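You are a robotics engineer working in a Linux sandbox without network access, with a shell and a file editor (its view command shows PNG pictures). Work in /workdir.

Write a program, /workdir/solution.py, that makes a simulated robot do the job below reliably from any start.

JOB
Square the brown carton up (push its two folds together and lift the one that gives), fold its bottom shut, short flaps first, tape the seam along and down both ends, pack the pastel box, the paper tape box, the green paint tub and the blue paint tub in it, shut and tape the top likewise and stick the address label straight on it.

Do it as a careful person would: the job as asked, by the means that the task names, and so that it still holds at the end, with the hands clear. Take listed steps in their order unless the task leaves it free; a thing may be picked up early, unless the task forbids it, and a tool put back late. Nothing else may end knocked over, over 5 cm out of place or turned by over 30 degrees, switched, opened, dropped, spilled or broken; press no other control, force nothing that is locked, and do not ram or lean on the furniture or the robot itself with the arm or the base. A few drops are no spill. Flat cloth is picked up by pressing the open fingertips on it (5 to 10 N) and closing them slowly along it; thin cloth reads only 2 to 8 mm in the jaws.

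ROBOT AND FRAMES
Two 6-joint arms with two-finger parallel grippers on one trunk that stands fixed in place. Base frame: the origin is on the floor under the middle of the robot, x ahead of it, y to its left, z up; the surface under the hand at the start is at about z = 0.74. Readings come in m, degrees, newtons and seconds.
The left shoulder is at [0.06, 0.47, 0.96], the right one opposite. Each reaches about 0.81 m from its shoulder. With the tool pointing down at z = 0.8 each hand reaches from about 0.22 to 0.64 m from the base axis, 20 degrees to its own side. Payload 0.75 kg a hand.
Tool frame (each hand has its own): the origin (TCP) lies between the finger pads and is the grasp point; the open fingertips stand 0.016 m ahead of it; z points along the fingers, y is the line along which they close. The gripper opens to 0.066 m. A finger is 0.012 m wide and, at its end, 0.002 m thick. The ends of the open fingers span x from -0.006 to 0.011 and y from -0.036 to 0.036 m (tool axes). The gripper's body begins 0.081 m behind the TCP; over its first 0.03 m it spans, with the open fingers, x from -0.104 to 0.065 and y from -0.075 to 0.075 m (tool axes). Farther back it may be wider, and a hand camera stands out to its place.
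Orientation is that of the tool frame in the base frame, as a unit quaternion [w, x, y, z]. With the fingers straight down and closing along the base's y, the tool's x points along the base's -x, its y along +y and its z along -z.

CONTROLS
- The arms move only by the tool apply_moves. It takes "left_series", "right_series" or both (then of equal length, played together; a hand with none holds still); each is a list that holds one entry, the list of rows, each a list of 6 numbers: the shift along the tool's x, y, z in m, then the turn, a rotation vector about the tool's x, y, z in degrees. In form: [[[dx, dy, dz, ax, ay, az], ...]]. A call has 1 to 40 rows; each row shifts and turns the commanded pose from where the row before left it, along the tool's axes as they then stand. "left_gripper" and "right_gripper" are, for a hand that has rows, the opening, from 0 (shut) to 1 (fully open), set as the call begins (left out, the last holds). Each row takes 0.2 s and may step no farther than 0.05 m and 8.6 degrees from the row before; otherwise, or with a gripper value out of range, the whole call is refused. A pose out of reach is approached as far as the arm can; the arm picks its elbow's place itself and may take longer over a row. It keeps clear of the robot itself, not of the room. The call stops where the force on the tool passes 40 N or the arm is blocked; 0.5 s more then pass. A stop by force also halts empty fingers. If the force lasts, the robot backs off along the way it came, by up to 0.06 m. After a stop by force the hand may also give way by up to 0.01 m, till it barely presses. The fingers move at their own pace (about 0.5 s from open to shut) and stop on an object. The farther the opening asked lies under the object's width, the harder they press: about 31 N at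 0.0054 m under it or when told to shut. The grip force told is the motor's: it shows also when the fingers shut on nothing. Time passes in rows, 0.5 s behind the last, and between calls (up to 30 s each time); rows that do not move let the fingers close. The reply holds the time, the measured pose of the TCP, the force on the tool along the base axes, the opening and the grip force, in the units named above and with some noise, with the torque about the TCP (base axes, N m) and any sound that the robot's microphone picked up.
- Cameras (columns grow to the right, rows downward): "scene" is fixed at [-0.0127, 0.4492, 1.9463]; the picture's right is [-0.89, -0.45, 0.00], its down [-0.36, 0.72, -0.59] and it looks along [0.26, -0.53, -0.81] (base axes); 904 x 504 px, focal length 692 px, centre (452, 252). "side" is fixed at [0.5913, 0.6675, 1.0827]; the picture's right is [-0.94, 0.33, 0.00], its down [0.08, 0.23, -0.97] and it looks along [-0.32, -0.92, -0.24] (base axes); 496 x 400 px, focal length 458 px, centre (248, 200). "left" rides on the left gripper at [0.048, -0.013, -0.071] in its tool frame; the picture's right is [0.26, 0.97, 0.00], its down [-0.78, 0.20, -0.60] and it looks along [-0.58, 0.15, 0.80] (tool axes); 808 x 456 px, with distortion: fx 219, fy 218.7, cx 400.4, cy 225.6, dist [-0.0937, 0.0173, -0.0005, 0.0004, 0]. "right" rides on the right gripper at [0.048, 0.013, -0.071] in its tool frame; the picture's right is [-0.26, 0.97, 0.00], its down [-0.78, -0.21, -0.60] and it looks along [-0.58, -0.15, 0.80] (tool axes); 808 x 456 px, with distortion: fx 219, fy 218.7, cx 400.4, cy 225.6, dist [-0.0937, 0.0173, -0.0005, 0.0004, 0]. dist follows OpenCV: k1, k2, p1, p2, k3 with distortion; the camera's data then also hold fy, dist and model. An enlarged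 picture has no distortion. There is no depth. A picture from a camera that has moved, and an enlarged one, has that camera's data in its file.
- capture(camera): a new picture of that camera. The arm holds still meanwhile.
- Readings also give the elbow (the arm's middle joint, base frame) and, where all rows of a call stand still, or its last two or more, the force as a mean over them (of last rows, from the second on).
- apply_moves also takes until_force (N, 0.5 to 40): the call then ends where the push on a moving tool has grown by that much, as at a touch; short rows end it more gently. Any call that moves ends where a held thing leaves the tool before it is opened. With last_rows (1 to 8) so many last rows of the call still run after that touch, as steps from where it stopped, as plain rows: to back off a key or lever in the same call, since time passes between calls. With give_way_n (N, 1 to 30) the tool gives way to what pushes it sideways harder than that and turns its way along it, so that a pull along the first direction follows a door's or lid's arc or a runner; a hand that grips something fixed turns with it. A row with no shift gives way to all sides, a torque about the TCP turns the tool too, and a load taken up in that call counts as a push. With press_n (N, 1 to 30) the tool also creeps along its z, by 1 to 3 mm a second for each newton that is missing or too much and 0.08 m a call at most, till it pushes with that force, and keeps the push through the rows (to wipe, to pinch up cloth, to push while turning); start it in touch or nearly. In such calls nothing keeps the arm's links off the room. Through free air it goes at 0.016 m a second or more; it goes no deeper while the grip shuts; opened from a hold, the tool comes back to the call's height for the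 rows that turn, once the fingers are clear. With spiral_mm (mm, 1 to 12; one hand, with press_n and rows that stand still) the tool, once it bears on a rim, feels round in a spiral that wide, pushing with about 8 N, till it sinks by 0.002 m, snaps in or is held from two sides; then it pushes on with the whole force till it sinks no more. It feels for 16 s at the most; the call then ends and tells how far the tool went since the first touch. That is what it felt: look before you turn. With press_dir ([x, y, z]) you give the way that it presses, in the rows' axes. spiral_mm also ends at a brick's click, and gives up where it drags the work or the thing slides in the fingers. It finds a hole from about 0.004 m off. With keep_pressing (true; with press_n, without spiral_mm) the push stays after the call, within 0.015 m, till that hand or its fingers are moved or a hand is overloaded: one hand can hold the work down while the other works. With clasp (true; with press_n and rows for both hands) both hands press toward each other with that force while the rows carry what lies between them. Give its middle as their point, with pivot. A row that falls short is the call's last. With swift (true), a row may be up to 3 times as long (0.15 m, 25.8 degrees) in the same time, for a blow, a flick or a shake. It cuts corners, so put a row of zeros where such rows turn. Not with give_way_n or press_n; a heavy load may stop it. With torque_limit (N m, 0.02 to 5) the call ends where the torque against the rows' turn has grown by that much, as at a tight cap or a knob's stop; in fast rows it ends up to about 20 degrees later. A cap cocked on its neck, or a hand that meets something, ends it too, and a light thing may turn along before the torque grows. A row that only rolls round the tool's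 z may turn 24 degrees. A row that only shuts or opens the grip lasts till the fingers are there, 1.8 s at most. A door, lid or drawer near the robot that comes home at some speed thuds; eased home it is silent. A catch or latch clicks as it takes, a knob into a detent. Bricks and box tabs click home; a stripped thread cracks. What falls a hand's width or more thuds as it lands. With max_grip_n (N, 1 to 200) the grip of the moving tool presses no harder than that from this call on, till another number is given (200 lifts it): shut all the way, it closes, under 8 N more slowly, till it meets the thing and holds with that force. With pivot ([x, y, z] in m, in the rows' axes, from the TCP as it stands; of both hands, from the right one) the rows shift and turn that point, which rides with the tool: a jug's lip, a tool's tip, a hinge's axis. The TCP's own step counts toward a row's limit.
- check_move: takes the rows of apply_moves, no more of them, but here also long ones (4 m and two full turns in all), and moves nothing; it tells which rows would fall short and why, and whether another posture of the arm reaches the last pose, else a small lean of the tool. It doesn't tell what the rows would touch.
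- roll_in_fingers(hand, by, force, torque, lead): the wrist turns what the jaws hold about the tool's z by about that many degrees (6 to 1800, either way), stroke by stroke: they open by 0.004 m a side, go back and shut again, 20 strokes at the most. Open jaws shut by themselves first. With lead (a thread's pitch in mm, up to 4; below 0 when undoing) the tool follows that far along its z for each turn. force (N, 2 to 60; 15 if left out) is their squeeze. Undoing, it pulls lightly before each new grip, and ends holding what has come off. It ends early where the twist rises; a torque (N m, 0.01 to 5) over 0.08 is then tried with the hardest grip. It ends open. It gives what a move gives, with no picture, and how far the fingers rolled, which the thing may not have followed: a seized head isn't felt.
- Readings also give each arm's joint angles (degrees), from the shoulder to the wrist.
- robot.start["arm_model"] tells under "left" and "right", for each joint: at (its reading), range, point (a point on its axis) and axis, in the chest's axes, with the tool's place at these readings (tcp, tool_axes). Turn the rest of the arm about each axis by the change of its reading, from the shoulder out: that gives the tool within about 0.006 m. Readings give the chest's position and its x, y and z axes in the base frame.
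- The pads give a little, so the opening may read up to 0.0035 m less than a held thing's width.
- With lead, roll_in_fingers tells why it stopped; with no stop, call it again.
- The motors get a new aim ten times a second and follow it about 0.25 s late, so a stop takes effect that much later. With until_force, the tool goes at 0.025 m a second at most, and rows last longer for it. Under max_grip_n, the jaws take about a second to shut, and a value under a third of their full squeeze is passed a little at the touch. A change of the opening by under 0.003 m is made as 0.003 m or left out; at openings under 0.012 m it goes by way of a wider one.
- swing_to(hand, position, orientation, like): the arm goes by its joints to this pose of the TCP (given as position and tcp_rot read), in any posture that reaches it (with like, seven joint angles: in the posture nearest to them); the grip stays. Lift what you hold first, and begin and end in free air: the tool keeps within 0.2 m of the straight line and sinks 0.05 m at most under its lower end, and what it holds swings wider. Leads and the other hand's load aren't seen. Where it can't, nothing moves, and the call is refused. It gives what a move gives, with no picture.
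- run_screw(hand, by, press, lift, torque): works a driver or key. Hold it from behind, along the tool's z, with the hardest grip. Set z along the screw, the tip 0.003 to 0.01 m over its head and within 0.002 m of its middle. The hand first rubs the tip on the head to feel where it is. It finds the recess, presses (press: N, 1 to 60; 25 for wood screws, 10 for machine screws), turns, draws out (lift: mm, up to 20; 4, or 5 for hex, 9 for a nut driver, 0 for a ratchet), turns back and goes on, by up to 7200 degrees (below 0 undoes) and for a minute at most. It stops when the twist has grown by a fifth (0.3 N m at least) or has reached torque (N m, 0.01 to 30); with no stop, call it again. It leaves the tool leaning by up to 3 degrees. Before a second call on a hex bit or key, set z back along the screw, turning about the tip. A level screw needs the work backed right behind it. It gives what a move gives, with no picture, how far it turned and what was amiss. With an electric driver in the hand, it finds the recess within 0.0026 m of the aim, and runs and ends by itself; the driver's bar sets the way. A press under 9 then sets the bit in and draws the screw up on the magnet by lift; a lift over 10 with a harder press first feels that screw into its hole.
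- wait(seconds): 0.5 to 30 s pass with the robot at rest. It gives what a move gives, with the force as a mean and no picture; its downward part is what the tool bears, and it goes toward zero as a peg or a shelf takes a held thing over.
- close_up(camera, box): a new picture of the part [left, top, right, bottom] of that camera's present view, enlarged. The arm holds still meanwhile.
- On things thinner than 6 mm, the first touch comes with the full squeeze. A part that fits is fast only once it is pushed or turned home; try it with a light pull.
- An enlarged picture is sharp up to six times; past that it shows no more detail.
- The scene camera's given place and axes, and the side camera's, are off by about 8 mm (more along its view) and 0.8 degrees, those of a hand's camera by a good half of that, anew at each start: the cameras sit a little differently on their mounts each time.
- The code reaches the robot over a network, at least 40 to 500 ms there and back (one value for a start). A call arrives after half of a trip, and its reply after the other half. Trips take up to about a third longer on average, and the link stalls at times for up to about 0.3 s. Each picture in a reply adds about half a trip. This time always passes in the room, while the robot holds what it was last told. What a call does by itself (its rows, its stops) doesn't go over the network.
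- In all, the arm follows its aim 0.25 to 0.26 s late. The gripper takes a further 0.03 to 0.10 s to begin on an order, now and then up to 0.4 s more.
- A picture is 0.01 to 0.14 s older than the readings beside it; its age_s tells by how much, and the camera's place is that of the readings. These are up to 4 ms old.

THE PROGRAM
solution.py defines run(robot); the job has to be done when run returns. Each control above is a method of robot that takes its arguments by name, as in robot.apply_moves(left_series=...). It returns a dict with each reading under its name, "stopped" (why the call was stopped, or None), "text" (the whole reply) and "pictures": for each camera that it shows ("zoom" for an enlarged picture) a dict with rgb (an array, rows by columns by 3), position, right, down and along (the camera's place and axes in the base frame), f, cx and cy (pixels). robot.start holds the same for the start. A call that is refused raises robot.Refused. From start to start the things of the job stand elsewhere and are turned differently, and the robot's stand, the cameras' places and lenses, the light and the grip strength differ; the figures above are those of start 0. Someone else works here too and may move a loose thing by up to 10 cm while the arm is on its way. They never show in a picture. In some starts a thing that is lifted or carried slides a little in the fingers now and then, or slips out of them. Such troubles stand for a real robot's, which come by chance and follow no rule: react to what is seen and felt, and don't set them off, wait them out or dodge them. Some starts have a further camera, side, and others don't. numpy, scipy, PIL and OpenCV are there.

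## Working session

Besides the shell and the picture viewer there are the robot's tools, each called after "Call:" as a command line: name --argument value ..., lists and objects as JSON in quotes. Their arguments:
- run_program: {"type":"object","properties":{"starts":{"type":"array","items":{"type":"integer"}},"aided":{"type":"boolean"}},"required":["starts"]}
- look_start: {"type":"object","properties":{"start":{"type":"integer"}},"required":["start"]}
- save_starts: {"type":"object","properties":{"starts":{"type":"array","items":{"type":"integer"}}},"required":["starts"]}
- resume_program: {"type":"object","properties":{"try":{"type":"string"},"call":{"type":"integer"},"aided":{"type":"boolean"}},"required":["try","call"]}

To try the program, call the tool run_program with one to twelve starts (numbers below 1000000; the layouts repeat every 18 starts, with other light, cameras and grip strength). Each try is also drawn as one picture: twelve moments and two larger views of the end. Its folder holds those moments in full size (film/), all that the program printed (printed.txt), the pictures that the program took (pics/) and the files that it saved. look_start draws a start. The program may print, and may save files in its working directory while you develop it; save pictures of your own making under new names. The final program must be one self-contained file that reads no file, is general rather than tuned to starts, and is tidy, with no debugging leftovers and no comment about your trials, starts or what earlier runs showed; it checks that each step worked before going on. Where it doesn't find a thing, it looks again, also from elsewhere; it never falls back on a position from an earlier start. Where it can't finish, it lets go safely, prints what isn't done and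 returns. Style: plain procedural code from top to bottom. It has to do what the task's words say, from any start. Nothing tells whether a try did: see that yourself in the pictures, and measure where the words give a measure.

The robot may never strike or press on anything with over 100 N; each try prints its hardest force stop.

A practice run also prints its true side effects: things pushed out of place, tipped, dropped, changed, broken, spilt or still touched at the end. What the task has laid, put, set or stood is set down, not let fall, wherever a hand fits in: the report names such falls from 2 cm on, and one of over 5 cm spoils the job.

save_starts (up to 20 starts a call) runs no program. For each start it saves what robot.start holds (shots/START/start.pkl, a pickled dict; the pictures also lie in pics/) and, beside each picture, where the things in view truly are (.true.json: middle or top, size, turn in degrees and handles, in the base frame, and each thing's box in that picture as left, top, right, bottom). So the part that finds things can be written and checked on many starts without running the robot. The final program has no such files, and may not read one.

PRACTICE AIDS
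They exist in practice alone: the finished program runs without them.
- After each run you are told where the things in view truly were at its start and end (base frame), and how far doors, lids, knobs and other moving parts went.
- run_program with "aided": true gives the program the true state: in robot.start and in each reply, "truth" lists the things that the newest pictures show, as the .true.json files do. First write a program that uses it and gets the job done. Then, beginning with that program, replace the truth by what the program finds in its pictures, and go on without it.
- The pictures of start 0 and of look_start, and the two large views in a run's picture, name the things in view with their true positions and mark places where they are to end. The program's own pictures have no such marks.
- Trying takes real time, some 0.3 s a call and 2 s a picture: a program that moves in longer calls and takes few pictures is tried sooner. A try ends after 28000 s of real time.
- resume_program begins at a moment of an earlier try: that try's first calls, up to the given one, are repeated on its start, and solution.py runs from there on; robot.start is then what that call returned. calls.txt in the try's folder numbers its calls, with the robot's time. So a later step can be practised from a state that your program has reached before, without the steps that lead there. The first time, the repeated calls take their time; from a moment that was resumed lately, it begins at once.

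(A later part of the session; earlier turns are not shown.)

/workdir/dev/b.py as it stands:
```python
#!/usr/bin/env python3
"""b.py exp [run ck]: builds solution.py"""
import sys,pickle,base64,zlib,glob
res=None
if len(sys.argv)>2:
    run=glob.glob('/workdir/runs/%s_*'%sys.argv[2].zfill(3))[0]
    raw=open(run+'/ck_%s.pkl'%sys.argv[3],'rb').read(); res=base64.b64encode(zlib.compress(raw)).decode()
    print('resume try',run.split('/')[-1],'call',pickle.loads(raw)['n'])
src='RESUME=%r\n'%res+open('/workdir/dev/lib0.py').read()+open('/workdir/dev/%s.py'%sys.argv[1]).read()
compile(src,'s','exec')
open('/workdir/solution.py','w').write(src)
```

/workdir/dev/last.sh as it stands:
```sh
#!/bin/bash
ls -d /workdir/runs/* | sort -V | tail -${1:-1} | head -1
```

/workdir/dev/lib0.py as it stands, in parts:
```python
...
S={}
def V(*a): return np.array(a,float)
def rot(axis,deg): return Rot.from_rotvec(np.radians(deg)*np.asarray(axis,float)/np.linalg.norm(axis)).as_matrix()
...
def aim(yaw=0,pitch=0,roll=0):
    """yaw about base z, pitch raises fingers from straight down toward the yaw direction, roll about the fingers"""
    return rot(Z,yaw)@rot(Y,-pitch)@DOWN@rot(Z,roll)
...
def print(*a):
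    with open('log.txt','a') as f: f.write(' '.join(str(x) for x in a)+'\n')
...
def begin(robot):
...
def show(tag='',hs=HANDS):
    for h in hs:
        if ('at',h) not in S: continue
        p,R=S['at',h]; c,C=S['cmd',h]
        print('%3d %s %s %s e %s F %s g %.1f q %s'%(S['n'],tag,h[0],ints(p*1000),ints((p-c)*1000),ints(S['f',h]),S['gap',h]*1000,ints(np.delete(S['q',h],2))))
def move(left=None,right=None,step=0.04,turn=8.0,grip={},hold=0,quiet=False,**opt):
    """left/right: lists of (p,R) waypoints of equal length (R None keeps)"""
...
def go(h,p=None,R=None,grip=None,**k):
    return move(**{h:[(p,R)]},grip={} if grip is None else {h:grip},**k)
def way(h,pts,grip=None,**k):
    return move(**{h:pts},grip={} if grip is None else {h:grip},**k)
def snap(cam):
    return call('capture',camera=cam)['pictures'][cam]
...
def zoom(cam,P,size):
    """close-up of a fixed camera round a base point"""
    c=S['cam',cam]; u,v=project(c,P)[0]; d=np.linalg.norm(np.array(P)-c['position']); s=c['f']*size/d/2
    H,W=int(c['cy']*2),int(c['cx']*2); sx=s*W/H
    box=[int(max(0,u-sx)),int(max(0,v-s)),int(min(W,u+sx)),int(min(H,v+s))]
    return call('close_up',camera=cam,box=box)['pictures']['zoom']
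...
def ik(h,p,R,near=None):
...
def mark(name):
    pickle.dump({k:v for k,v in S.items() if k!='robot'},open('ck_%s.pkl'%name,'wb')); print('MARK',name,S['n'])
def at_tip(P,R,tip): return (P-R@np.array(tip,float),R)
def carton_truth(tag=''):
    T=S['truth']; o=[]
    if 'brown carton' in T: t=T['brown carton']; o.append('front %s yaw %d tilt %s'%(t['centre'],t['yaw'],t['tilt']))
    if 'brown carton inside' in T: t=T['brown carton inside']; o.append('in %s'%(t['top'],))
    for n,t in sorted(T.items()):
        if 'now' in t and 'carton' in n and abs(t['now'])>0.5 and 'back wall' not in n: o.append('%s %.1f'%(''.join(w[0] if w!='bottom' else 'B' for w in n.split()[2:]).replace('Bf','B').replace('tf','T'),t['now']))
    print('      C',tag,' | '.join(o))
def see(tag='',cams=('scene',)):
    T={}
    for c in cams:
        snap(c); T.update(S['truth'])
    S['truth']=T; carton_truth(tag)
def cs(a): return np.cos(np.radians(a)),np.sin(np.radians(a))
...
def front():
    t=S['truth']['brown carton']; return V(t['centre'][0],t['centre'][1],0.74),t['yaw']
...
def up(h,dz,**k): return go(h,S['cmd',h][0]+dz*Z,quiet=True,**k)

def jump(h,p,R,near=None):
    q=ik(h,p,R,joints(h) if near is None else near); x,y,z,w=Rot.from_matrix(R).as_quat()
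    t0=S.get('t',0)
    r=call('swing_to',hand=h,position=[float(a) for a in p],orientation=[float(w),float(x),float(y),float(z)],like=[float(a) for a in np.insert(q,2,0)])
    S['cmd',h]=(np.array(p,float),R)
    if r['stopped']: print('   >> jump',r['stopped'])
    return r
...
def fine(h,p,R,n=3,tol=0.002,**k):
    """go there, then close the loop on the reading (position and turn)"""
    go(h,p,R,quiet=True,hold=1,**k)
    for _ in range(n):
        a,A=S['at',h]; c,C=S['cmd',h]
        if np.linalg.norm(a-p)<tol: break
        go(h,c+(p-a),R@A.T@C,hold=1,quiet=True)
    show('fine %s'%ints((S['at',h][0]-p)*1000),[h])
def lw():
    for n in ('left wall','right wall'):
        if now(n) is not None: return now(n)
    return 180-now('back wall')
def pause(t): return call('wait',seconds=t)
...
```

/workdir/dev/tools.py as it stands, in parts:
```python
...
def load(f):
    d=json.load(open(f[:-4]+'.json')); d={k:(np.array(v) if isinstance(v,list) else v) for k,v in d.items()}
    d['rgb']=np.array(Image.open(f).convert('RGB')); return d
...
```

View /workdir/start0/pics/000_scene.png

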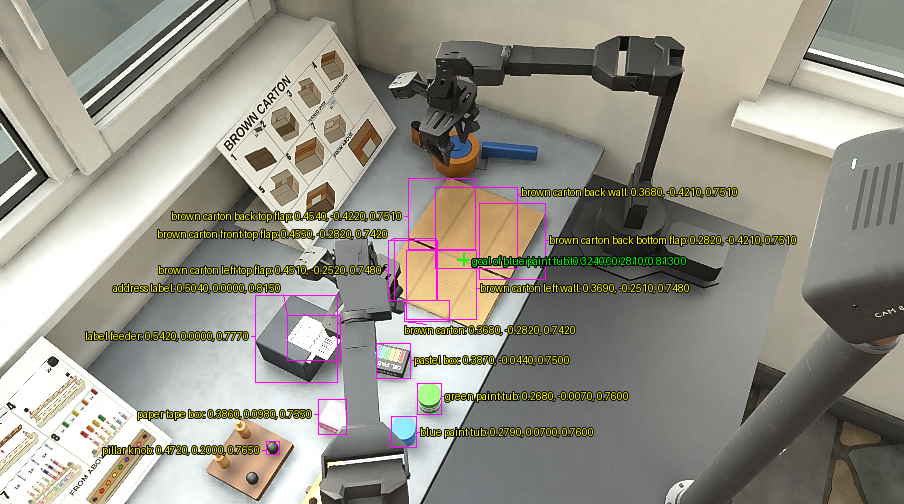

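```bash
cd /workdir; ls runs | tail -5; cat runs/031_start7/log.txt; cat shots/7/pics/*scene*.true.json | python3 -c "
import json,sys
d=json.load(sys.stdin)
print(type(d))
for t in (d if isinstance(d,list) else d.get('things',d)): print(t)
"
```

```text
027_start7
028_start7
029_start7
030_start7
031_start7
 51  r 337,-249,881 e 1,10,15 F -10,-10,5 g 0.0 q 39,8,117,0,53,34
      C 74 front [0.323, -0.113, 0.743] yaw -86 tilt 1 | in [0.279, -0.117, 0.815] | lw 79.8 | rw 79.8
 52  l 292,-6,791 e 0,-1,-1 F 4,-5,-1 g 0.0 q 53,41,114,134,44,-85
      C left up front [0.326, -0.115, 0.768] yaw -87 tilt 15 | in [0.282, -0.136, 0.837] | lw 94.7 | rw 94.7
MARK a 53
 54  r 335,-223,881 e 1,11,13 F -7,-10,0 g 0.0 q 42,10,113,0,55,38
      C over 85 front [0.326, -0.114, 0.768] yaw -87 tilt 16 | in [0.282, -0.135, 0.838] | lw 105.1 | rw 105.1
 55  r 331,-200,878 e -1,11,12 F -7,-11,1 g 0.0 q 45,13,110,0,55,40
      C over 95 front [0.325, -0.114, 0.769] yaw -88 tilt 16 | in [0.281, -0.135, 0.838] | lw 115.1 | rw 115.1
 56  r 329,-177,871 e -2,11,11 F -7,-12,-1 g 0.0 q 48,16,107,-1,56,43
      C over 105 front [0.324, -0.114, 0.769] yaw -88 tilt 16 | in [0.28, -0.135, 0.838] | lw 124.9 | rw 124.9
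 57  r 330,-159,864 e 1,6,14 F -10,-18,5 g 0.0 q 50,19,104,-1,56,45
      C over 115 front [0.326, -0.114, 0.772] yaw -88 tilt 17 | in [0.282, -0.137, 0.84] | fT 1.1 | lw 135.0 | rw 135.0
   >> stopped in row 6 (right hand): the force on the tool passed its limit at 40 N (the reading []
 58 stop r 338,-153,863 e 11,-7,27 F 6,6,2 g 0.0 q 50,21,101,-2,57,47
      C over 125 front [0.334, -0.109, 0.771] yaw -88 tilt 17 | in [0.29, -0.131, 0.84] | fT 1.1 | lw 135.0 | rw 135.0
MARK b 59
      C held front [0.333, -0.108, 0.77] yaw -87 tilt 17 | in [0.29, -0.131, 0.839] | fT 1.1 | lw 133.6 | rw 133.6
 60 held l 301,2,790 e -2,-1,-1 F 0,2,-1 g 0.0 q 52,41,114,136,44,-86
 60 held r 338,-154,864 e 0,-2,1 F 2,1,2 g 0.0 q 50,20,101,-2,57,47
 61  r 334,-159,861 e 5,6,11 F 12,13,11 g 0.0 q 49,19,104,0,55,44
      C back 115 front [0.329, -0.117, 0.768] yaw -87 tilt 15 | in [0.285, -0.138, 0.837] | fT 1.1 | lw 135.0 | rw 135.0
 62  r 329,-181,861 e -1,7,3 F 8,14,4 g 0.0 q 47,17,108,0,55,42
      C back 105 front [0.323, -0.135, 0.75] yaw -85 tilt 5 | in [0.279, -0.144, 0.822] | lw 123.9 | rw 123.9
 63  r 332,-204,865 e 0,7,3 F 8,12,7 g 0.0 q 44,14,111,1,54,39
      C back 95 front [0.325, -0.149, 0.742] yaw -85 tilt 0 | in [0.28, -0.153, 0.813] | lw 114.8 | rw 114.8
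 64  r 334,-227,867 e 1,8,5 F 8,13,9 g 0.0 q 41,12,114,1,53,37
      C back 85 front [0.327, -0.165, 0.742] yaw -86 tilt 0 | in [0.283, -0.169, 0.813] | lw 111.7 | rw 111.7
 65  r 335,-248,868 e 0,10,9 F 8,14,15 g 0.0 q 38,9,117,1,52,34
      C back 75 front [0.329, -0.185, 0.742] yaw -87 tilt 0 | in [0.285, -0.188, 0.814] | lw 111.2 | rw 111.2
 66  r 339,-274,859 e 2,6,8 F 6,8,9 g 0.0 q 35,8,121,1,49,30
      C back 65 front [0.334, -0.231, 0.742] yaw -86 tilt 0 | in [0.289, -0.234, 0.813] | lw 121.8 | rw 121.8
 67  r 342,-325,852 e 2,5,2 F 10,7,4 g 0.0 q 27,6,126,1,48,21
      C free front [0.338, -0.293, 0.742] yaw -86 tilt 0 | in [0.293, -0.296, 0.814] | fT 1.0 | lw 127.9 | rw 127.9
      C 20s front [0.337, -0.294, 0.742] yaw -86 tilt 0 | in [0.292, -0.298, 0.813] | fT 1.0 | lw 127.8 | rw 127.8
MARK c 70
<class 'dict'>
{'name': 'brown carton', 'centre': [0.351, -0.136, 0.742], 'size': [0.2, 0.101, 0.004], 'yaw': -66.0, 'tilt': 0, 'foot_top_z': [0.74, 0.743], 'box': [405, 260, 503, 332]}
{'name': 'pastel box', 'centre': [0.305, 0.077, 0.75], 'size': [0.09, 0.052, 0.02], 'yaw': -4.0, 'tilt': 0, 'foot_top_z': [0.74, 0.76], 'box': [340, 339, 415, 411]}
{'name': 'brown carton inside', 'top': [0.311, -0.154, 0.813], 'size': [0.188, 0.128], 'yaw': -66.0}
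{'name': 'paper tape box', 'centre': [0.4, 0.196, 0.755], 'size': [0.085, 0.048, 0.03], 'yaw': -26.0, 'tilt': 0, 'foot_top_z': [0.74, 0.77], 'box': [232, 349, 284, 425]}
{'name': 'green paint tub', 'centre': [0.51, -0.047, 0.76], 'size': [0.044, 0.044, 0.041], 'yaw': -75.0, 'tilt': 0, 'foot_top_z': [0.74, 0.781], 'box': [330, 227, 361, 264]}
{'name': 'blue paint tub', 'centre': [0.429, 0.042, 0.76], 'size': [0.044, 0.044, 0.041], 'yaw': 22.0, 'tilt': 0, 'foot_top_z': [0.74, 0.781], 'box': [318, 284, 352, 325]}
{'name': 'address label', 'centre': [0.535, 0.093, 0.815], 'size': [0.06, 0.09, 0.0], 'yaw': -66.0, 'tilt': 0, 'foot_top_z': [0.814, 0.816], 'box': [237, 239, 292, 283]}
{'name': 'brown carton back wall', 'centre': [0.407, -0.264, 0.751], 'moves': 'turns', 'axis': [-0.92, -0.4, 0.0], 'pivot': [0.447, -0.356, 0.749], 'now': 178.0, 'shut_open': [90.0, 0.0], 'box': [439, 169, 537, 260]}
{'name': 'brown carton back top flap', 'centre': [0.486, -0.23, 0.751], 'handles': [[0.511, -0.219, 0.751]], 'moves': 'turns', 'axis': [-0.4, 0.92, 0.0], 'pivot': [0.454, -0.244, 0.751], 'now': 0.0, 'shut_open': [90.0, 0.0], 'box': [398, 163, 479, 244]}
{'name': 'brown carton back bottom flap', 'centre': [0.328, -0.299, 0.751], 'handles': [[0.316, -0.339, 0.751]], 'moves': 'turns', 'axis': [0.4, -0.92, 0.0], 'pivot': [0.361, -0.285, 0.751], 'now': 0.0, 'shut_open': [90.0, 0.0], 'box': [503, 182, 577, 270]}
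{'name': 'brown carton front top flap', 'centre': [0.431, -0.102, 0.742], 'handles': [[0.456, -0.091, 0.742]], 'moves': 'turns', 'axis': [0.4, -0.92, 0.0], 'pivot': [0.398, -0.116, 0.742], 'now': 0.0, 'shut_open': [90.0, 0.0], 'box': [361, 235, 439, 312]}
{'name': 'brown carton left wall', 'centre': [0.339, -0.108, 0.748], 'moves': 'turns', 'axis': [-0.92, -0.4, 0.0], 'pivot': [0.367, -0.173, 0.749], 'now': 2.0, 'shut_open': [90.0, 0.0], 'box': [407, 245, 500, 330]}
{'name': 'brown carton front bottom flap', 'centre': [0.272, -0.17, 0.742], 'handles': [[0.234, -0.152, 0.742]], 'moves': 'turns', 'axis': [-0.4, 0.92, 0.0], 'pivot': [0.305, -0.156, 0.742], 'now': 0.0, 'shut_open': [90.0, 0.0], 'box': [474, 249, 557, 339]}
{'name': 'brown carton left top flap', 'centre': [0.415, -0.076, 0.748], 'handles': [[0.44, -0.065, 0.748]], 'moves': 'turns', 'axis': [-0.4, 0.92, -0.03], 'pivot': [0.382, -0.09, 0.748], 'now': 0.0, 'shut_open': [90.0, 0.0], 'box': [363, 236, 441, 311]}
{'name': 'blue tape gun', 'centre': [0.437, -0.494, 0.769], 'size': [0.307, 0.125, 0.058], 'yaw': 4.0, 'tilt': 0, 'foot_top_z': [0.74, 0.798], 'handles': [[0.345, -0.518, 0.769]], 'box': [506, 82, 646, 171]}
{'name': 'brown carton left bottom flap', 'centre': [0.264, -0.141, 0.748], 'handles': [[0.248, -0.173, 0.749]], 'moves': 'turns', 'axis': [0.4, -0.92, 0.03], 'pivot': [0.297, -0.127, 0.748], 'now': 0.0, 'shut_open': [90.0, 0.0], 'box': [471, 260, 545, 338]}
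```

```bash
cd /workdir; cat > dev/e16.py <<'E'
def run(robot):
    begin(robot); T=(0.002,0,0.015)
    c,yaw=front(); c=V(0.323,-0.113,0.74); u=rot(Z,yaw)@X; v=np.cross(Z,u)
    def at(th,dz=0,du=0):
        co,si=cs(th); R=aim(yaw+180,0,90)
        K=c+(0.102+0.135*co+du)*u+(0.006+0.135*si+dz)*Z
        return at_tip(K,R,(0.002,-0.009*np.sign(R[:,1]@u),-0.002))
    for top,t in ((85,2),(95,2),(105,2),(105,15),(112,15)):
        go('right',*at(top,-0.008-(top-74)*0.0002),step=0.005,hold=1,quiet=True); pause(t); carton_truth('over %d %ds'%(top,t))
        way('right',[at(a,-0.008) for a in np.arange(top-10,44,-10)],step=0.005,hold=1,quiet=True); carton_truth('  back')
        pause(5); carton_truth('  5s'); show('',['right'])
        way('right',[at(a,-0.008) for a in np.arange(55,top,10)],step=0.005,quiet=True)
    way('right',[at(a,-0.008) for a in np.arange(top-10,44,-10)],step=0.005,hold=1,quiet=True)
    up('right',0.06); up('left',-0.04,step=0.005);see('free'); pause(20); see('20s')
    mark('c')
E
python3 dev/b.py e16 31 a
```

```text
resume try 031_start7 call 53
```

Call:
resume_program --try "031_start7" --call 53 --aided true

```text
start 7: the program ran to its end; ended at 261 s after 31 calls; force stops 1, the hardest at 40 N; side effects: kit carton left is still touched; kit paint blue is still touched; kit pastels is still touched; picture: runs/032_start7/film.png
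truly, at the start (base frame, m): brown carton middle [0.351, -0.136, 0.742], turned -66.0 degrees; pastel box middle [0.305, 0.077, 0.75], turned -4.0 degrees; brown carton inside top [0.311, -0.154, 0.813], turned -66.0 degrees; paper tape box middle [0.4, 0.196, 0.755], turned -26.0 degrees; green paint tub middle [0.51, -0.047, 0.76], turned -75.0 degrees; blue paint tub middle [0.429, 0.042, 0.76], turned 22.0 degrees; address label middle [0.535, 0.093, 0.815], turned -66.0 degrees; brown carton back wall middle [0.407, -0.264, 0.751], turned to 178.0 degrees (shut 90.0, open 0.0); brown carton back top flap middle [0.486, -0.23, 0.751], turned to 0.0 degrees (shut 90.0, open 0.0); brown carton back bottom flap middle [0.328, -0.299, 0.751], turned to 0.0 degrees (shut 90.0, open 0.0); brown carton front top flap middle [0.431, -0.102, 0.742], turned to 0.0 degrees (shut 90.0, open 0.0); brown carton left wall middle [0.339, -0.108, 0.748], turned to 2.0 degrees (shut 90.0, open 0.0); brown carton front bottom flap middle [0.272, -0.17, 0.742], turned to 0.0 degrees (shut 90.0, open 0.0); brown carton left top flap middle [0.415, -0.076, 0.748], turned to 0.0 degrees (shut 90.0, open 0.0); blue tape gun middle [0.437, -0.494, 0.769], turned 4.0 degrees; brown carton left bottom flap middle [0.264, -0.141, 0.748], turned to 0.0 degrees (shut 90.0, open 0.0)
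truly, at the end (base frame, m): brown carton middle [0.33, -0.12, 0.76], turned -88.0 degrees; pastel box middle [0.066, 0.208, 0.843], turned -91.0 degrees; brown carton inside top [0.286, -0.135, 0.831], turned -88.0 degrees; paper tape box middle [0.4, 0.196, 0.755], turned -26.0 degrees; green paint tub middle [0.51, -0.047, 0.76], turned -75.0 degrees; blue paint tub middle [0.068, 0.115, 0.853], turned -19.0 degrees; address label middle [0.535, 0.093, 0.815], turned -66.0 degrees; brown carton left wall middle [0.327, -0.046, 0.846], turned to 79.4 degrees (shut 90.0, open 0.0); brown carton left bottom flap middle [0.245, -0.049, 0.846], turned to 0.0 degrees (shut 90.0, open 0.0); brown carton right wall middle [0.335, -0.246, 0.808], turned to 79.4 degrees (shut 90.0, open 0.0); brown carton left top flap middle [0.409, -0.042, 0.846], turned to 0.0 degrees (shut 90.0, open 0.0); brown carton back wall middle [0.332, -0.171, 0.894], turned to 100.6 degrees (shut 90.0, open 0.0); brown carton right bottom flap middle [0.253, -0.249, 0.808], turned to 0.0 degrees (shut 90.0, open 0.0); brown carton front bottom flap middle [0.244, -0.124, 0.76], turned to 0.4 degrees (shut 90.0, open 0.0); brown carton back bottom flap middle [0.246, -0.175, 0.894], turned to 0.0 degrees (shut 90.0, open 0.0); brown carton front top flap middle [0.416, -0.117, 0.761], turned to 1.1 degrees (shut 90.0, open 0.0)
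truly, parts that move: brown carton back wall turns from 90 (shut) to 0 (open) degrees: 178 at the start, 47.9 to 178 on the way, 100.6 at the end; brown carton back top flap turns from 90 (shut) to 0 (open) degrees: 0 at the start, 0 to 0 on the way, 0 at the end; brown carton back bottom flap turns from 90 (shut) to 0 (open) degrees: 0 at the start, 0 to 0 on the way, 0 at the end; brown carton front top flap turns from 90 (shut) to 0 (open) degrees: 0 at the start, 0 to 1.1 on the way, 1.1 at the end; brown carton left wall turns from 90 (shut) to 0 (open) degrees: 2 at the start, 2 to 132.1 on the way, 79.4 at the end; brown carton front bottom flap turns from 90 (shut) to 0 (open) degrees: 0 at the start, 0 to 0.4 on the way, 0.4 at the end; brown carton left top flap turns from 90 (shut) to 0 (open) degrees: 0 at the start, 0 to 0 on the way, 0 at the end; brown carton left bottom flap turns from 90 (shut) to 0 (open) degrees: 0 at the start, 0 to 0 on the way, 0 at the end
```

```bash
cd /workdir; cat $(dev/last.sh)/log.txt
```

```text
      C over 85 2s front [0.325, -0.114, 0.768] yaw -88 tilt 15 | in [0.281, -0.135, 0.837] | lw 104.6 | rw 104.6
      C   back front [0.325, -0.113, 0.768] yaw -88 tilt 15 | in [0.282, -0.134, 0.837] | fT 1.1 | lw 72.0 | rw 72.0
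      C   5s front [0.325, -0.113, 0.768] yaw -88 tilt 15 | in [0.281, -0.134, 0.837] | fT 1.1 | lw 71.6 | rw 71.6
 57  r 338,-304,841 e 2,15,10 F 4,2,2 g 0.0 q 31,8,126,0,45,27
      C over 95 2s front [0.326, -0.115, 0.777] yaw -88 tilt 12 | in [0.28, -0.131, 0.846] | lw 114.1 | rw 114.1
      C   back front [0.326, -0.113, 0.768] yaw -88 tilt 15 | in [0.282, -0.134, 0.837] | fT 1.1 | lw 72.9 | rw 72.9
      C   5s front [0.326, -0.113, 0.768] yaw -88 tilt 15 | in [0.282, -0.134, 0.837] | fT 1.1 | lw 72.6 | rw 72.6
 62  r 337,-303,841 e 2,16,9 F 4,3,2 g 0.0 q 31,8,126,0,44,27
      C over 105 2s front [0.326, -0.115, 0.775] yaw -87 tilt 13 | in [0.282, -0.132, 0.845] | fT 1.1 | lw 124.6 | rw 124.6
      C   back front [0.326, -0.113, 0.768] yaw -87 tilt 15 | in [0.282, -0.134, 0.837] | fT 1.1 | lw 73.0 | rw 73.0
      C   5s front [0.326, -0.113, 0.768] yaw -87 tilt 15 | in [0.282, -0.134, 0.837] | fT 1.1 | lw 72.7 | rw 72.7
 67  r 338,-302,841 e 2,17,9 F 3,3,3 g 0.0 q 31,8,126,0,44,27
      C over 105 15s front [0.326, -0.113, 0.77] yaw -87 tilt 15 | in [0.282, -0.134, 0.839] | lw 124.8 | rw 124.8
      C   back front [0.326, -0.113, 0.768] yaw -87 tilt 15 | in [0.283, -0.134, 0.837] | fT 1.1 | lw 72.8 | rw 72.8
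      C   5s front [0.326, -0.113, 0.768] yaw -87 tilt 15 | in [0.283, -0.134, 0.837] | fT 1.1 | lw 72.7 | rw 72.7
 72  r 337,-302,841 e 1,17,9 F 5,4,1 g 0.0 q 31,8,126,0,45,27
      C over 112 15s front [0.327, -0.113, 0.769] yaw -87 tilt 16 | in [0.284, -0.135, 0.838] | fT 1.1 | lw 132.1 | rw 132.1
      C   back front [0.327, -0.113, 0.768] yaw -87 tilt 15 | in [0.283, -0.134, 0.837] | fT 1.1 | lw 80.4 | rw 80.4
      C   5s front [0.327, -0.113, 0.768] yaw -87 tilt 15 | in [0.283, -0.134, 0.837] | fT 1.1 | lw 80.3 | rw 80.3
 77  r 335,-291,848 e 0,16,5 F 7,5,-2 g 0.0 q 33,8,124,0,47,29
   >> stopped in row 8 (left hand): the force on the tool passed its limit at 40 N (the readings []
      C free front [0.33, -0.12, 0.76] yaw -88 tilt 11 | in [0.286, -0.135, 0.831] | fT 1.1 | lw 79.4 | rw 79.4
      C 20s front [0.33, -0.12, 0.76] yaw -88 tilt 11 | in [0.286, -0.135, 0.831] | fT 1.1 | lw 79.4 | rw 79.4
MARK c 84
```

```bash
cd /workdir; ls pics; for r in runs/00[89]* runs/01[0-2]* runs/02[2-4]*; do echo $r $(ls $r/pics | grep png | tr '\n' ' '); done; cat dev/e9.py; cat dev/e10.py; cat dev/m.py
```

```text
a.png
maps.png
scenes0.png
scenes1.png
scenes2.png
t.png
runs/008_start7 000_left.png 000_right.png 000_scene.png 000_side.png 011_zoom.png 015_zoom.png
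runs/009_start7 000_left.png 000_right.png 000_scene.png 000_side.png 012_zoom.png 016_zoom.png 020_zoom.png 022_zoom.png 024_zoom.png 026_zoom.png 029_zoom.png 031_zoom.png 033_zoom.png 036_zoom.png 038_zoom.png 040_zoom.png
runs/010_start7 000_left.png 000_right.png 000_scene.png 000_side.png 006_zoom.png 007_zoom.png 010_zoom.png 011_zoom.png 012_scene.png 014_scene.png 016_scene.png 018_scene.png 020_scene.png 022_scene.png 024_scene.png 027_scene.png
runs/011_start7 000_left.png 000_right.png 000_scene.png 000_side.png 007_scene.png 009_zoom.png 010_zoom.png 011_scene.png 022_scene.png 023_zoom.png
runs/012_start7 013_scene.png 025_scene.png 026_zoom.png
runs/022_start7 056_scene.png 096_scene.png
runs/023_start7 000_left.png 000_right.png 000_scene.png 000_side.png 013_zoom.png 016_zoom.png 019_zoom.png 022_zoom.png 024_zoom.png 026_zoom.png 029_zoom.png 031_zoom.png 032_zoom.png
runs/024_start7 023_zoom.png 026_zoom.png 028_zoom.png 033_zoom.png 036_zoom.png 038_zoom.png 043_zoom.png 045_zoom.png 047_zoom.png 052_zoom.png 055_zoom.png 057_zoom.png 062_zoom.png 064_zoom.png 066_zoom.png
GAM=36
ROLLER=V(0.1415,-0.051,0.0); GRIP=V(-0.055,-0.015,0.0)
def tool_for(roller,G):
    return roller+G@(GRIP-ROLLER), G@aim(0,GAM)
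def run(robot):
    begin(robot)
    go('left',V(0.3,0.35,1.0),aim(0,0),quiet=True)
    G=rot(Z,4); c=V(.437,-.494,.769)
    p,R=c+G@GRIP-0.004*Z,G@aim(0,25)
    go('right',p-0.10*R[:,2]+0.03*Z,R,grip=0.05,quiet=True)
    go('right',p-0.04*R[:,2],step=0.02,quiet=True); settle('right',p-0.04*R[:,2])
    go('right',p,step=0.02); settle('right',p)
    go('right',grip=0,hold=4)
    go('right',p+0.2*Z,G@aim(0,0),step=0.02); zoom('scene',p+0.15*Z,0.25); gun_truth()
    mark('a')
    v=rot(Z,24)@X; d=-v; P=V(0.339,-0.108,0.75)+0.03*v
    p2,R2=tool_for(P+0.08*Z,gun_R(204,80))
    swing('right',p2,R2); zoom('scene',P+0.1*Z,0.3); gun_truth()
    p2,R2=tool_for(P+0.025*Z,gun_R(204,80))
    go('right',p2,R2,step=0.02); mark('b')
    touch('right',-Z,0.04,6); zoom('side',P+0.03*Z,0.15); gun_truth()
    r=go('right',S['cmd','right'][0]-0.008*Z,step=0.004,hold=5); print(r['text']); zoom('side',P+0.03*Z,0.15); gun_truth()
    for k in range(3):
        r=go('right',S['cmd','right'][0]+0.03*d,step=0.006,hold=2); zoom('scene',P+0.03*Z,0.2); gun_truth(); carton_truth()
    mark('c')
    up('right',0.06,step=0.01); zoom('scene',P+0.03*Z,0.2); zoom('side',P+0.03*Z,0.2); gun_truth(); print(list(S['truth']))
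GAM=36
ROLLER=V(0.1415,-0.051,0.0); GRIP=V(-0.055,-0.015,0.0)
def tool_for(roller,G):
    return roller+G@(GRIP-ROLLER), G@aim(0,GAM)
def run(robot):
    begin(robot)
    v=rot(Z,24)@X; d=-v; P=V(0.339,-0.108,0.75)+0.01*v
    for be,deep in ((80,0.025),(105,0.015),(120,0.015),(135,0.015),(150,0.015)):
        print('beta',be)
        way('right',[tool_for(P+0.05*Z,gun_R(204,be)),tool_for(P+0.025*Z,gun_R(204,be))],step=0.02,quiet=True)
        touch('right',-Z,0.04,6)
        r=go('right',S['cmd','right'][0]-deep*Z,step=0.004,hold=8); zoom('side',P+0.02*Z,0.12); gun_truth()
        r=go('right',S['cmd','right'][0]+0.04*d,step=0.004,hold=2); zoom('side',P+0.02*Z,0.12); gun_truth()
        up('right',0.06,step=0.01); zoom('scene',P+0.03*Z,0.2); gun_truth()
#!/usr/bin/env python3
"""m.py out cols scale file... : montage"""
import sys
from PIL import Image, ImageDraw
out,cols,sc=sys.argv[1],int(sys.argv[2]),float(sys.argv[3])
fs=sys.argv[4:]
ims=[]
for f in fs:
    crop=None
    if '@' in f:
        f,c=f.split('@'); crop=[int(v) for v in c.split(',')]
    im=Image.open(f).convert('RGB')
    if crop: im=im.crop(crop)
    im=im.resize((int(im.width*sc),int(im.height*sc)),Image.LANCZOS)
    d=ImageDraw.Draw(im); t=f.split('/')[-1][:-4]; d.rectangle([0,0,6*len(t)+4,11],fill='black'); d.text((2,0),t,fill='yellow')
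    ims.append(im)
w=max(i.width for i in ims);h=max(i.height for i in ims)
rows=(len(ims)+cols-1)//cols
M=Image.new('RGB',(w*cols,h*rows))
for k,i in enumerate(ims): M.paste(i,((k%cols)*w,(k//cols)*h))
M.save(out); print(M.size)
```

```bash
cd /workdir; python3 dev/m.py pics/t.png 2 0.9 runs/010_start7/pics/006_zoom.png runs/010_start7/pics/007_zoom.png runs/023_start7/pics/016_zoom.png runs/023_start7/pics/019_zoom.png runs/024_start7/pics/026_zoom.png runs/024_start7/pics/033_zoom.png
```

```text
(1626, 1359)
```

View /workdir/pics/t.png

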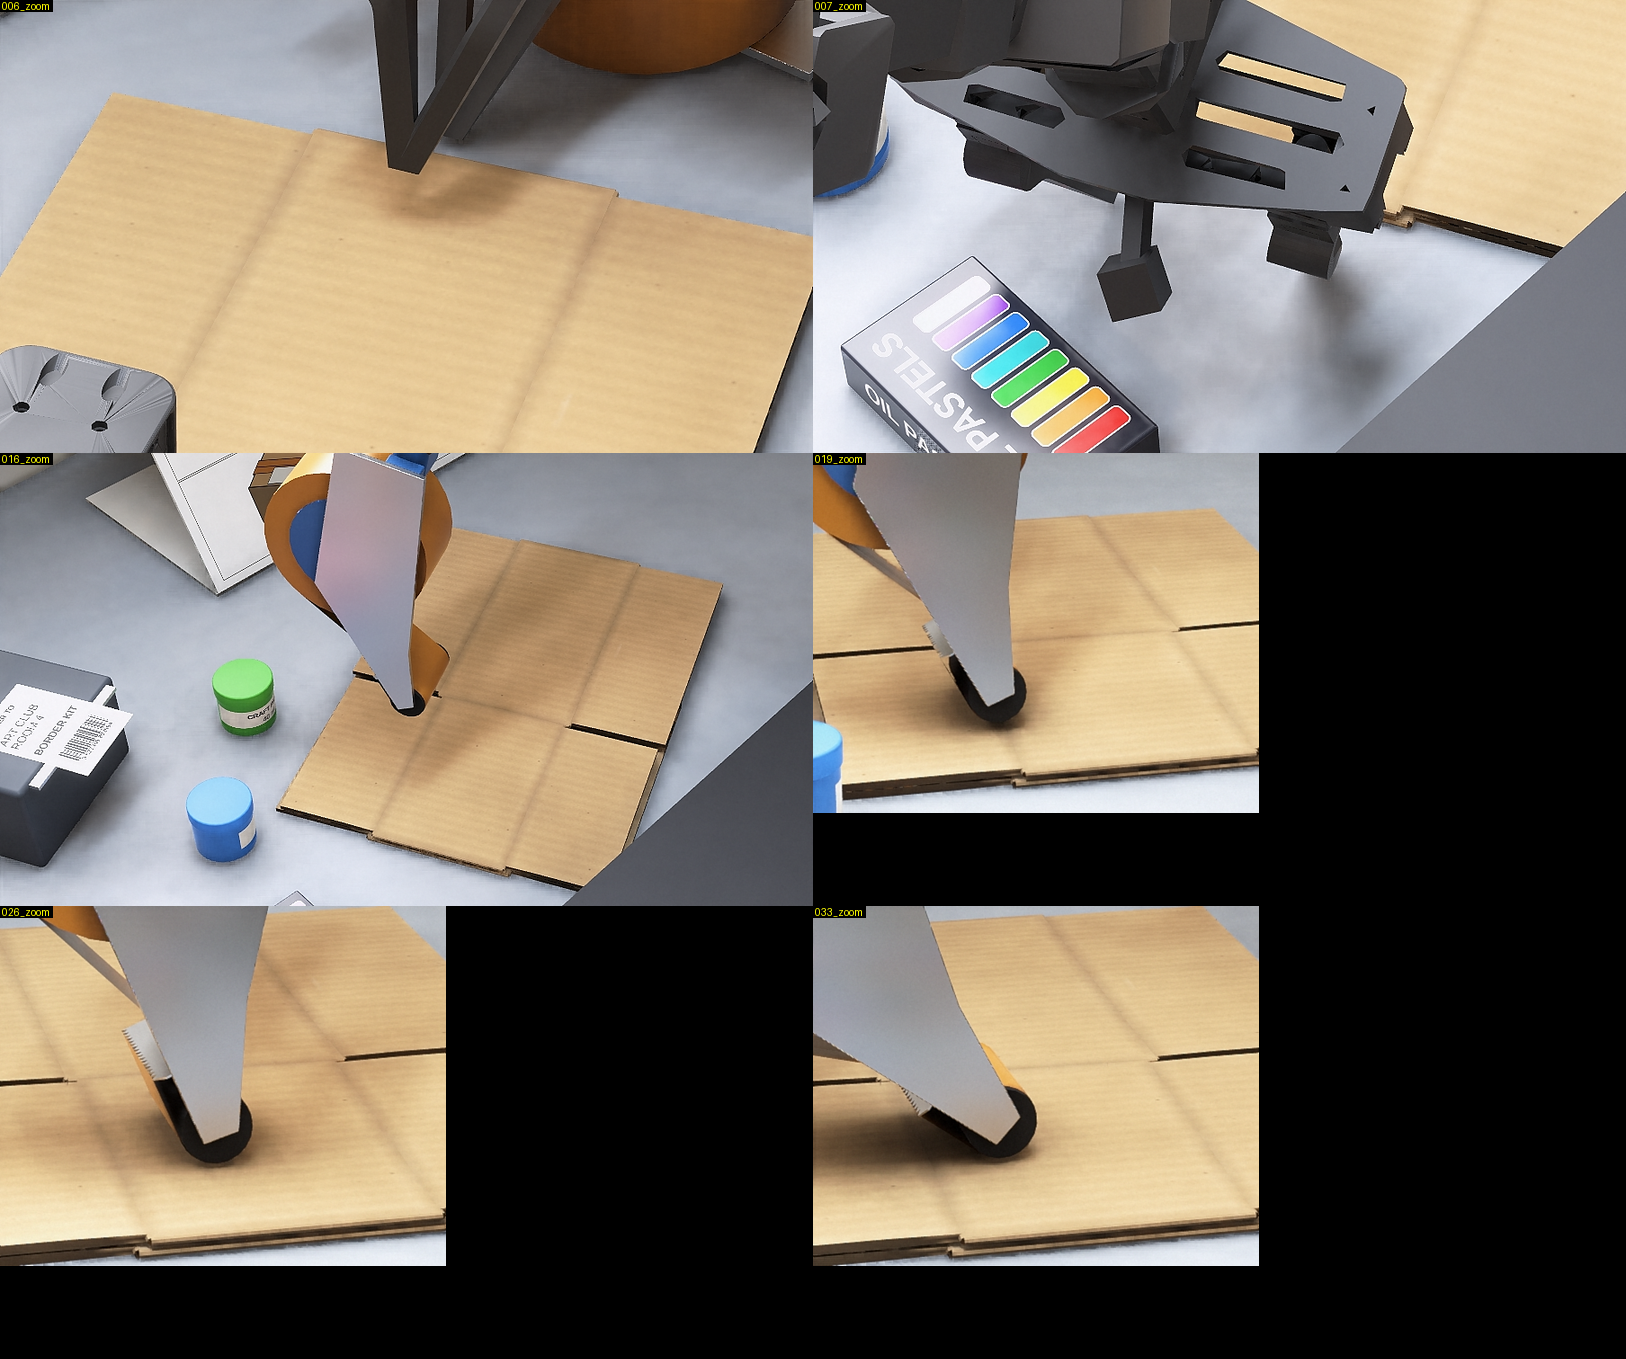

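```bash
cd /workdir
cat > dev/e17.py <<'E'
def run(robot):
    begin(robot); T=(0.002,0,0.015)
    c=V(0.323,-0.113,0.74); yaw=-87; u=rot(Z,yaw)@X; v=np.cross(Z,u)
    def at(th,dz=0,du=0):
        co,si=cs(th); R=aim(yaw+180,0,90)
        K=c+(0.102+0.135*co+du)*u+(0.006+0.135*si+dz)*Z
        return at_tip(K,R,(0.002,-0.009*np.sign(R[:,1]@u),-0.002))
    pause(30)
    p=S['cmd','right'][0]
    way('right',[(p+0.03*u+0.025*Z,None),(p+0.08*u+0.045*Z,None),(p+0.16*u+0.045*Z,None)],step=0.006); carton_truth('released')
    go('left',S['cmd','left'][0]-0.07*u-0.015*Z,step=0.004); carton_truth('down')
    pause(10); see('free'); zoom('side',c+0.07*Z,0.3)
    c,yaw=front(); u=rot(Z,yaw)@X; v=np.cross(Z,u)
    up('left',0.12); up('right',0.05)
    mark('a')
    M=c+0.09*Z+0.09*np.cos(np.radians(lw()))*u
    RL=aim(yaw,90,-90); RR=aim(yaw+180,90,90)
    print(ik('left',M-0.14*u,RL),ik('right',M+0.14*u,RR))
    jump('left',M-0.16*u+0.08*Z,RL); jump('right',M+0.16*u+0.08*Z,RR)
    move(left=(M-0.14*u,RL),right=(M+0.14*u,RR),grip=dict(left=0.066,right=0.066),step=0.02)
    fine('left',M-0.125*u,RL); fine('right',M+0.125*u,RR); carton_truth('near'); snap('scene')
    mark('b')
    r=move(left=(None,None),right=(None,None),hold=12,press_n=8,clasp=True,pivot=[0,0,0.12]); print(r['text']); show('clasp'); carton_truth('clasp')
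    snap('scene')
E
python3 dev/b.py e17 31 b
```

```text
resume try 031_start7 call 59
```

Call:
resume_program --try "031_start7" --call 59 --aided true

```text
start 7: the program ran to its end; ended at 175 s after 21 calls; force stops 6, the hardest at 49 N; side effects: kit carton left top is still touched; kit carton right top is still touched; kit paint blue is still touched; kit pastels is still touched; picture: runs/033_start7/film.png
truly, at the start (base frame, m): brown carton middle [0.351, -0.136, 0.742], turned -66.0 degrees; pastel box middle [0.305, 0.077, 0.75], turned -4.0 degrees; brown carton inside top [0.311, -0.154, 0.813], turned -66.0 degrees; paper tape box middle [0.4, 0.196, 0.755], turned -26.0 degrees; green paint tub middle [0.51, -0.047, 0.76], turned -75.0 degrees; blue paint tub middle [0.429, 0.042, 0.76], turned 22.0 degrees; address label middle [0.535, 0.093, 0.815], turned -66.0 degrees; brown carton back wall middle [0.407, -0.264, 0.751], turned to 178.0 degrees (shut 90.0, open 0.0); brown carton back top flap middle [0.486, -0.23, 0.751], turned to 0.0 degrees (shut 90.0, open 0.0); brown carton back bottom flap middle [0.328, -0.299, 0.751], turned to 0.0 degrees (shut 90.0, open 0.0); brown carton front top flap middle [0.431, -0.102, 0.742], turned to 0.0 degrees (shut 90.0, open 0.0); brown carton left wall middle [0.339, -0.108, 0.748], turned to 2.0 degrees (shut 90.0, open 0.0); brown carton front bottom flap middle [0.272, -0.17, 0.742], turned to 0.0 degrees (shut 90.0, open 0.0); brown carton left top flap middle [0.415, -0.076, 0.748], turned to 0.0 degrees (shut 90.0, open 0.0); blue tape gun middle [0.437, -0.494, 0.769], turned 4.0 degrees; brown carton left bottom flap middle [0.264, -0.141, 0.748],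 turned to 0.0 degrees (shut 90.0, open 0.0)
truly, at the end (base frame, m): brown carton middle [0.298, -0.252, 0.743], turned -91.0 degrees; pastel box middle [0.065, 0.208, 0.843], turned -91.0 degrees; paper tape box middle [0.4, 0.196, 0.755], turned -26.0 degrees; green paint tub middle [0.51, -0.047, 0.76], turned -75.0 degrees; blue paint tub middle [0.067, 0.115, 0.853], turned -19.0 degrees; address label middle [0.535, 0.093, 0.815], turned -66.0 degrees; brown carton right top flap middle [0.379, -0.362, 0.812], turned to 12.0 degrees (shut 90.0, open 0.0); brown carton left top flap middle [0.384, -0.165, 0.812], turned to 0.4 degrees (shut 90.0, open 0.0); brown carton left wall middle [0.302, -0.163, 0.814], turned to 78.8 degrees (shut 90.0, open 0.0); brown carton right wall middle [0.297, -0.367, 0.813], turned to 78.8 degrees (shut 90.0, open 0.0); brown carton back top flap middle [0.387, -0.281, 0.882], turned to 0.0 degrees (shut 90.0, open 0.0); brown carton back wall middle [0.301, -0.279, 0.884], turned to 101.2 degrees (shut 90.0, open 0.0); brown carton left bottom flap middle [0.22, -0.161, 0.816], turned to 0.1 degrees (shut 90.0, open 0.0); brown carton front top flap middle [0.384, -0.254, 0.742], turned to 1.5 degrees (shut 90.0, open 0.0); brown carton right bottom flap middle [0.215, -0.365, 0.815], turned to 0.0 degrees (shut 90.0, open 0.0); blue tape gun middle [0.461, -0.482, 0.769], turned 1.0 degrees
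truly, parts that move: brown carton back wall turns from 90 (shut) to 0 (open) degrees: 178 at the start, 45 to 178 on the way, 101.2 at the end; brown carton back top flap turns from 90 (shut) to 0 (open) degrees: 0 at the start, 0 to 0 on the way, 0 at the end; brown carton back bottom flap turns from 90 (shut) to 0 (open) degrees: 0 at the start, 0 to 0 on the way, 0 at the end; brown carton front top flap turns from 90 (shut) to 0 (open) degrees: 0 at the start, 0 to 1.5 on the way, 1.5 at the end; brown carton left wall turns from 90 (shut) to 0 (open) degrees: 2 at the start, 2 to 135 on the way, 78.8 at the end; brown carton front bottom flap turns from 90 (shut) to 0 (open) degrees: 0 at the start, 0 to 0.4 on the way, 0.4 at the end; brown carton left top flap turns from 90 (shut) to 0 (open) degrees: 0 at the start, 0 to 0.4 on the way, 0.4 at the end; brown carton left bottom flap turns from 90 (shut) to 0 (open) degrees: 0 at the start, 0 to 0.1 on the way, 0.1 at the end
```

```bash
cd /workdir; cat $(dev/last.sh)/log.txt; ls $(dev/last.sh)/pics | grep png
```

```text
 61  r 345,-313,905 e -2,-1,-4 F 12,8,0 g 0.0 q 29,1,120,-1,57,26
      C released front [0.338, -0.256, 0.761] yaw -86 tilt 11 | in [0.293, -0.245, 0.831] | lw 102.1 | rw 102.1
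 62  l 295,68,771 e -4,-5,-4 F 5,-8,-8 g 0.0 q 45,41,125,134,54,-93
      C down front [0.337, -0.257, 0.761] yaw -87 tilt 11 | in [0.293, -0.246, 0.831] | fT 1.1 | lw 102.1 | rw 102.1
      C free front [0.337, -0.257, 0.761] yaw -87 tilt 11 | in [0.292, -0.246, 0.831] | fT 1.1 | lw 102.0 | rw 102.0
MARK a 67
[ 56.27756936  57.79380116  85.05779537 143.2923536   58.72620883 -68.84087069] [-23.38117682  46.4073718  121.5541029   64.12259014  95.31756778 -79.18397276]
   >> stopped in row 5 (right hand): the force on the tool passed its limit at 49 N (the reading []
 70 stop l 326,-110,822 e -4,8,-8 F 7,-10,-12 g 66.1 q 56,57,87,142,58,-68
 70 stop r 346,-402,856 e 2,-5,26 F 4,-1,2 g 66.1 q -24,42,123,64,98,-78
 73 fine -1,-1,-1 l 330,-134,829 e 3,-1,22 F -8,10,8 g 66.1 q 57,60,80,143,56,-68
   >> stopped in row 2 (right hand): the force on the tool passed its limit at 48 N (the reading []
   >> stopped in row 2 (right hand): the force on the tool passed its limit at 48 N (the reading []
   >> stopped in row 2 (right hand): the force on the tool passed its limit at 49 N (the reading []
   >> stopped in row 2 (right hand): the force on the tool passed its limit at 41 N (the reading []
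 77 fine 9,-9,24 r 353,-392,854 e 0,0,0 F -2,2,5 g 66.1 q -22,42,123,66,96,-81
      C near front [0.296, -0.247, 0.742] yaw -90 tilt 0 | in [0.251, -0.247, 0.813] | fT 1.1 | lw 86.1 | rw 86.1
MARK b 78
 79 stop l 336,-152,838 e 7,-16,8 F -7,16,7 g 65.4 q 58,61,75,142,53,-65
 79 stop r 355,-379,852 e 2,13,-2 F 6,-9,-1 g 65.7 q -20,42,124,69,95,-82
 79  l 336,-152,838 e 0,0,0 F -7,16,7 g 65.4 q 58,61,75,142,53,-65
 79  r 355,-379,852 e 0,0,0 F 6,-9,-1 g 65.7 q -20,42,124,69,95,-82
time_s: 175.0
left_position: [0.3362, -0.1515, 0.8375]
left_tcp_rot: [-0.017, 0.02, -0.704, 0.709]
left_wrist_force: [-8.7, 23.0, 8.6]
left_mean force: [-6.8, 15.7, 6.93]
left_wrist_torque: [0.04, 0.15, -0.15]
left_finger_gap: 0.0654
left_gripper_force: 0.0
left_joint angles: [57.8, 61.1, 0.0, 75.1, 142.4, 53.2, -64.8]
left_elbow: [0.215, 0.223, 1.0529]
right_position: [0.3553, -0.3791, 0.8519]
right_tcp_rot: [0.026, -0.039, 0.707, 0.706]
right_wrist_force: [7.4, -13.6, -2.9]
right_mean force: [5.63, -9.21, -1.36]
right_wrist_torque: [-0.08, 0.07, 0.12]
right_finger_gap: 0.0657
right_gripper_force: 0.0
right_joint angles: [-20.0, 42.0, 0.0, 123.8, 69.4, 95.0, -82.1]
right_elbow: [0.2901, -0.554, 1.1432]
left joints allow a turn about the tool's z of: [110.0, -240.0]
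right joints allow a turn about the tool's z of: [250.0, -90.0]
chest position: [-0.0, 0.0001, 0.9599]
chest axes: [[1.0, 0.0, 0.0001], [0.0, 1.0, -0.0001], [-0.0001, 0.0001, 1.0]]
stops so far: 6, the hardest at 49 N
 79 clasp l 336,-152,838 e 0,0,0 F -7,16,7 g 65.4 q 58,61,75,142,53,-65
 79 clasp r 355,-379,852 e 0,0,0 F 6,-9,-1 g 65.7 q -20,42,124,69,95,-82
      C clasp front [0.298, -0.252, 0.743] yaw -91 tilt 1 | fT 1.5 | lw 78.8 | rw 78.8
080_zoom.png
088_scene.png
089_zoom.png
103_scene.png
105_scene.png
```

```bash
cd /workdir; d=$(dev/last.sh); python3 dev/m.py pics/t.png 2 0.8 $d/pics/088_scene.png $d/pics/089_zoom.png $d/pics/103_scene.png $d/pics/105_scene.png
```

```text
(1446, 806)
```

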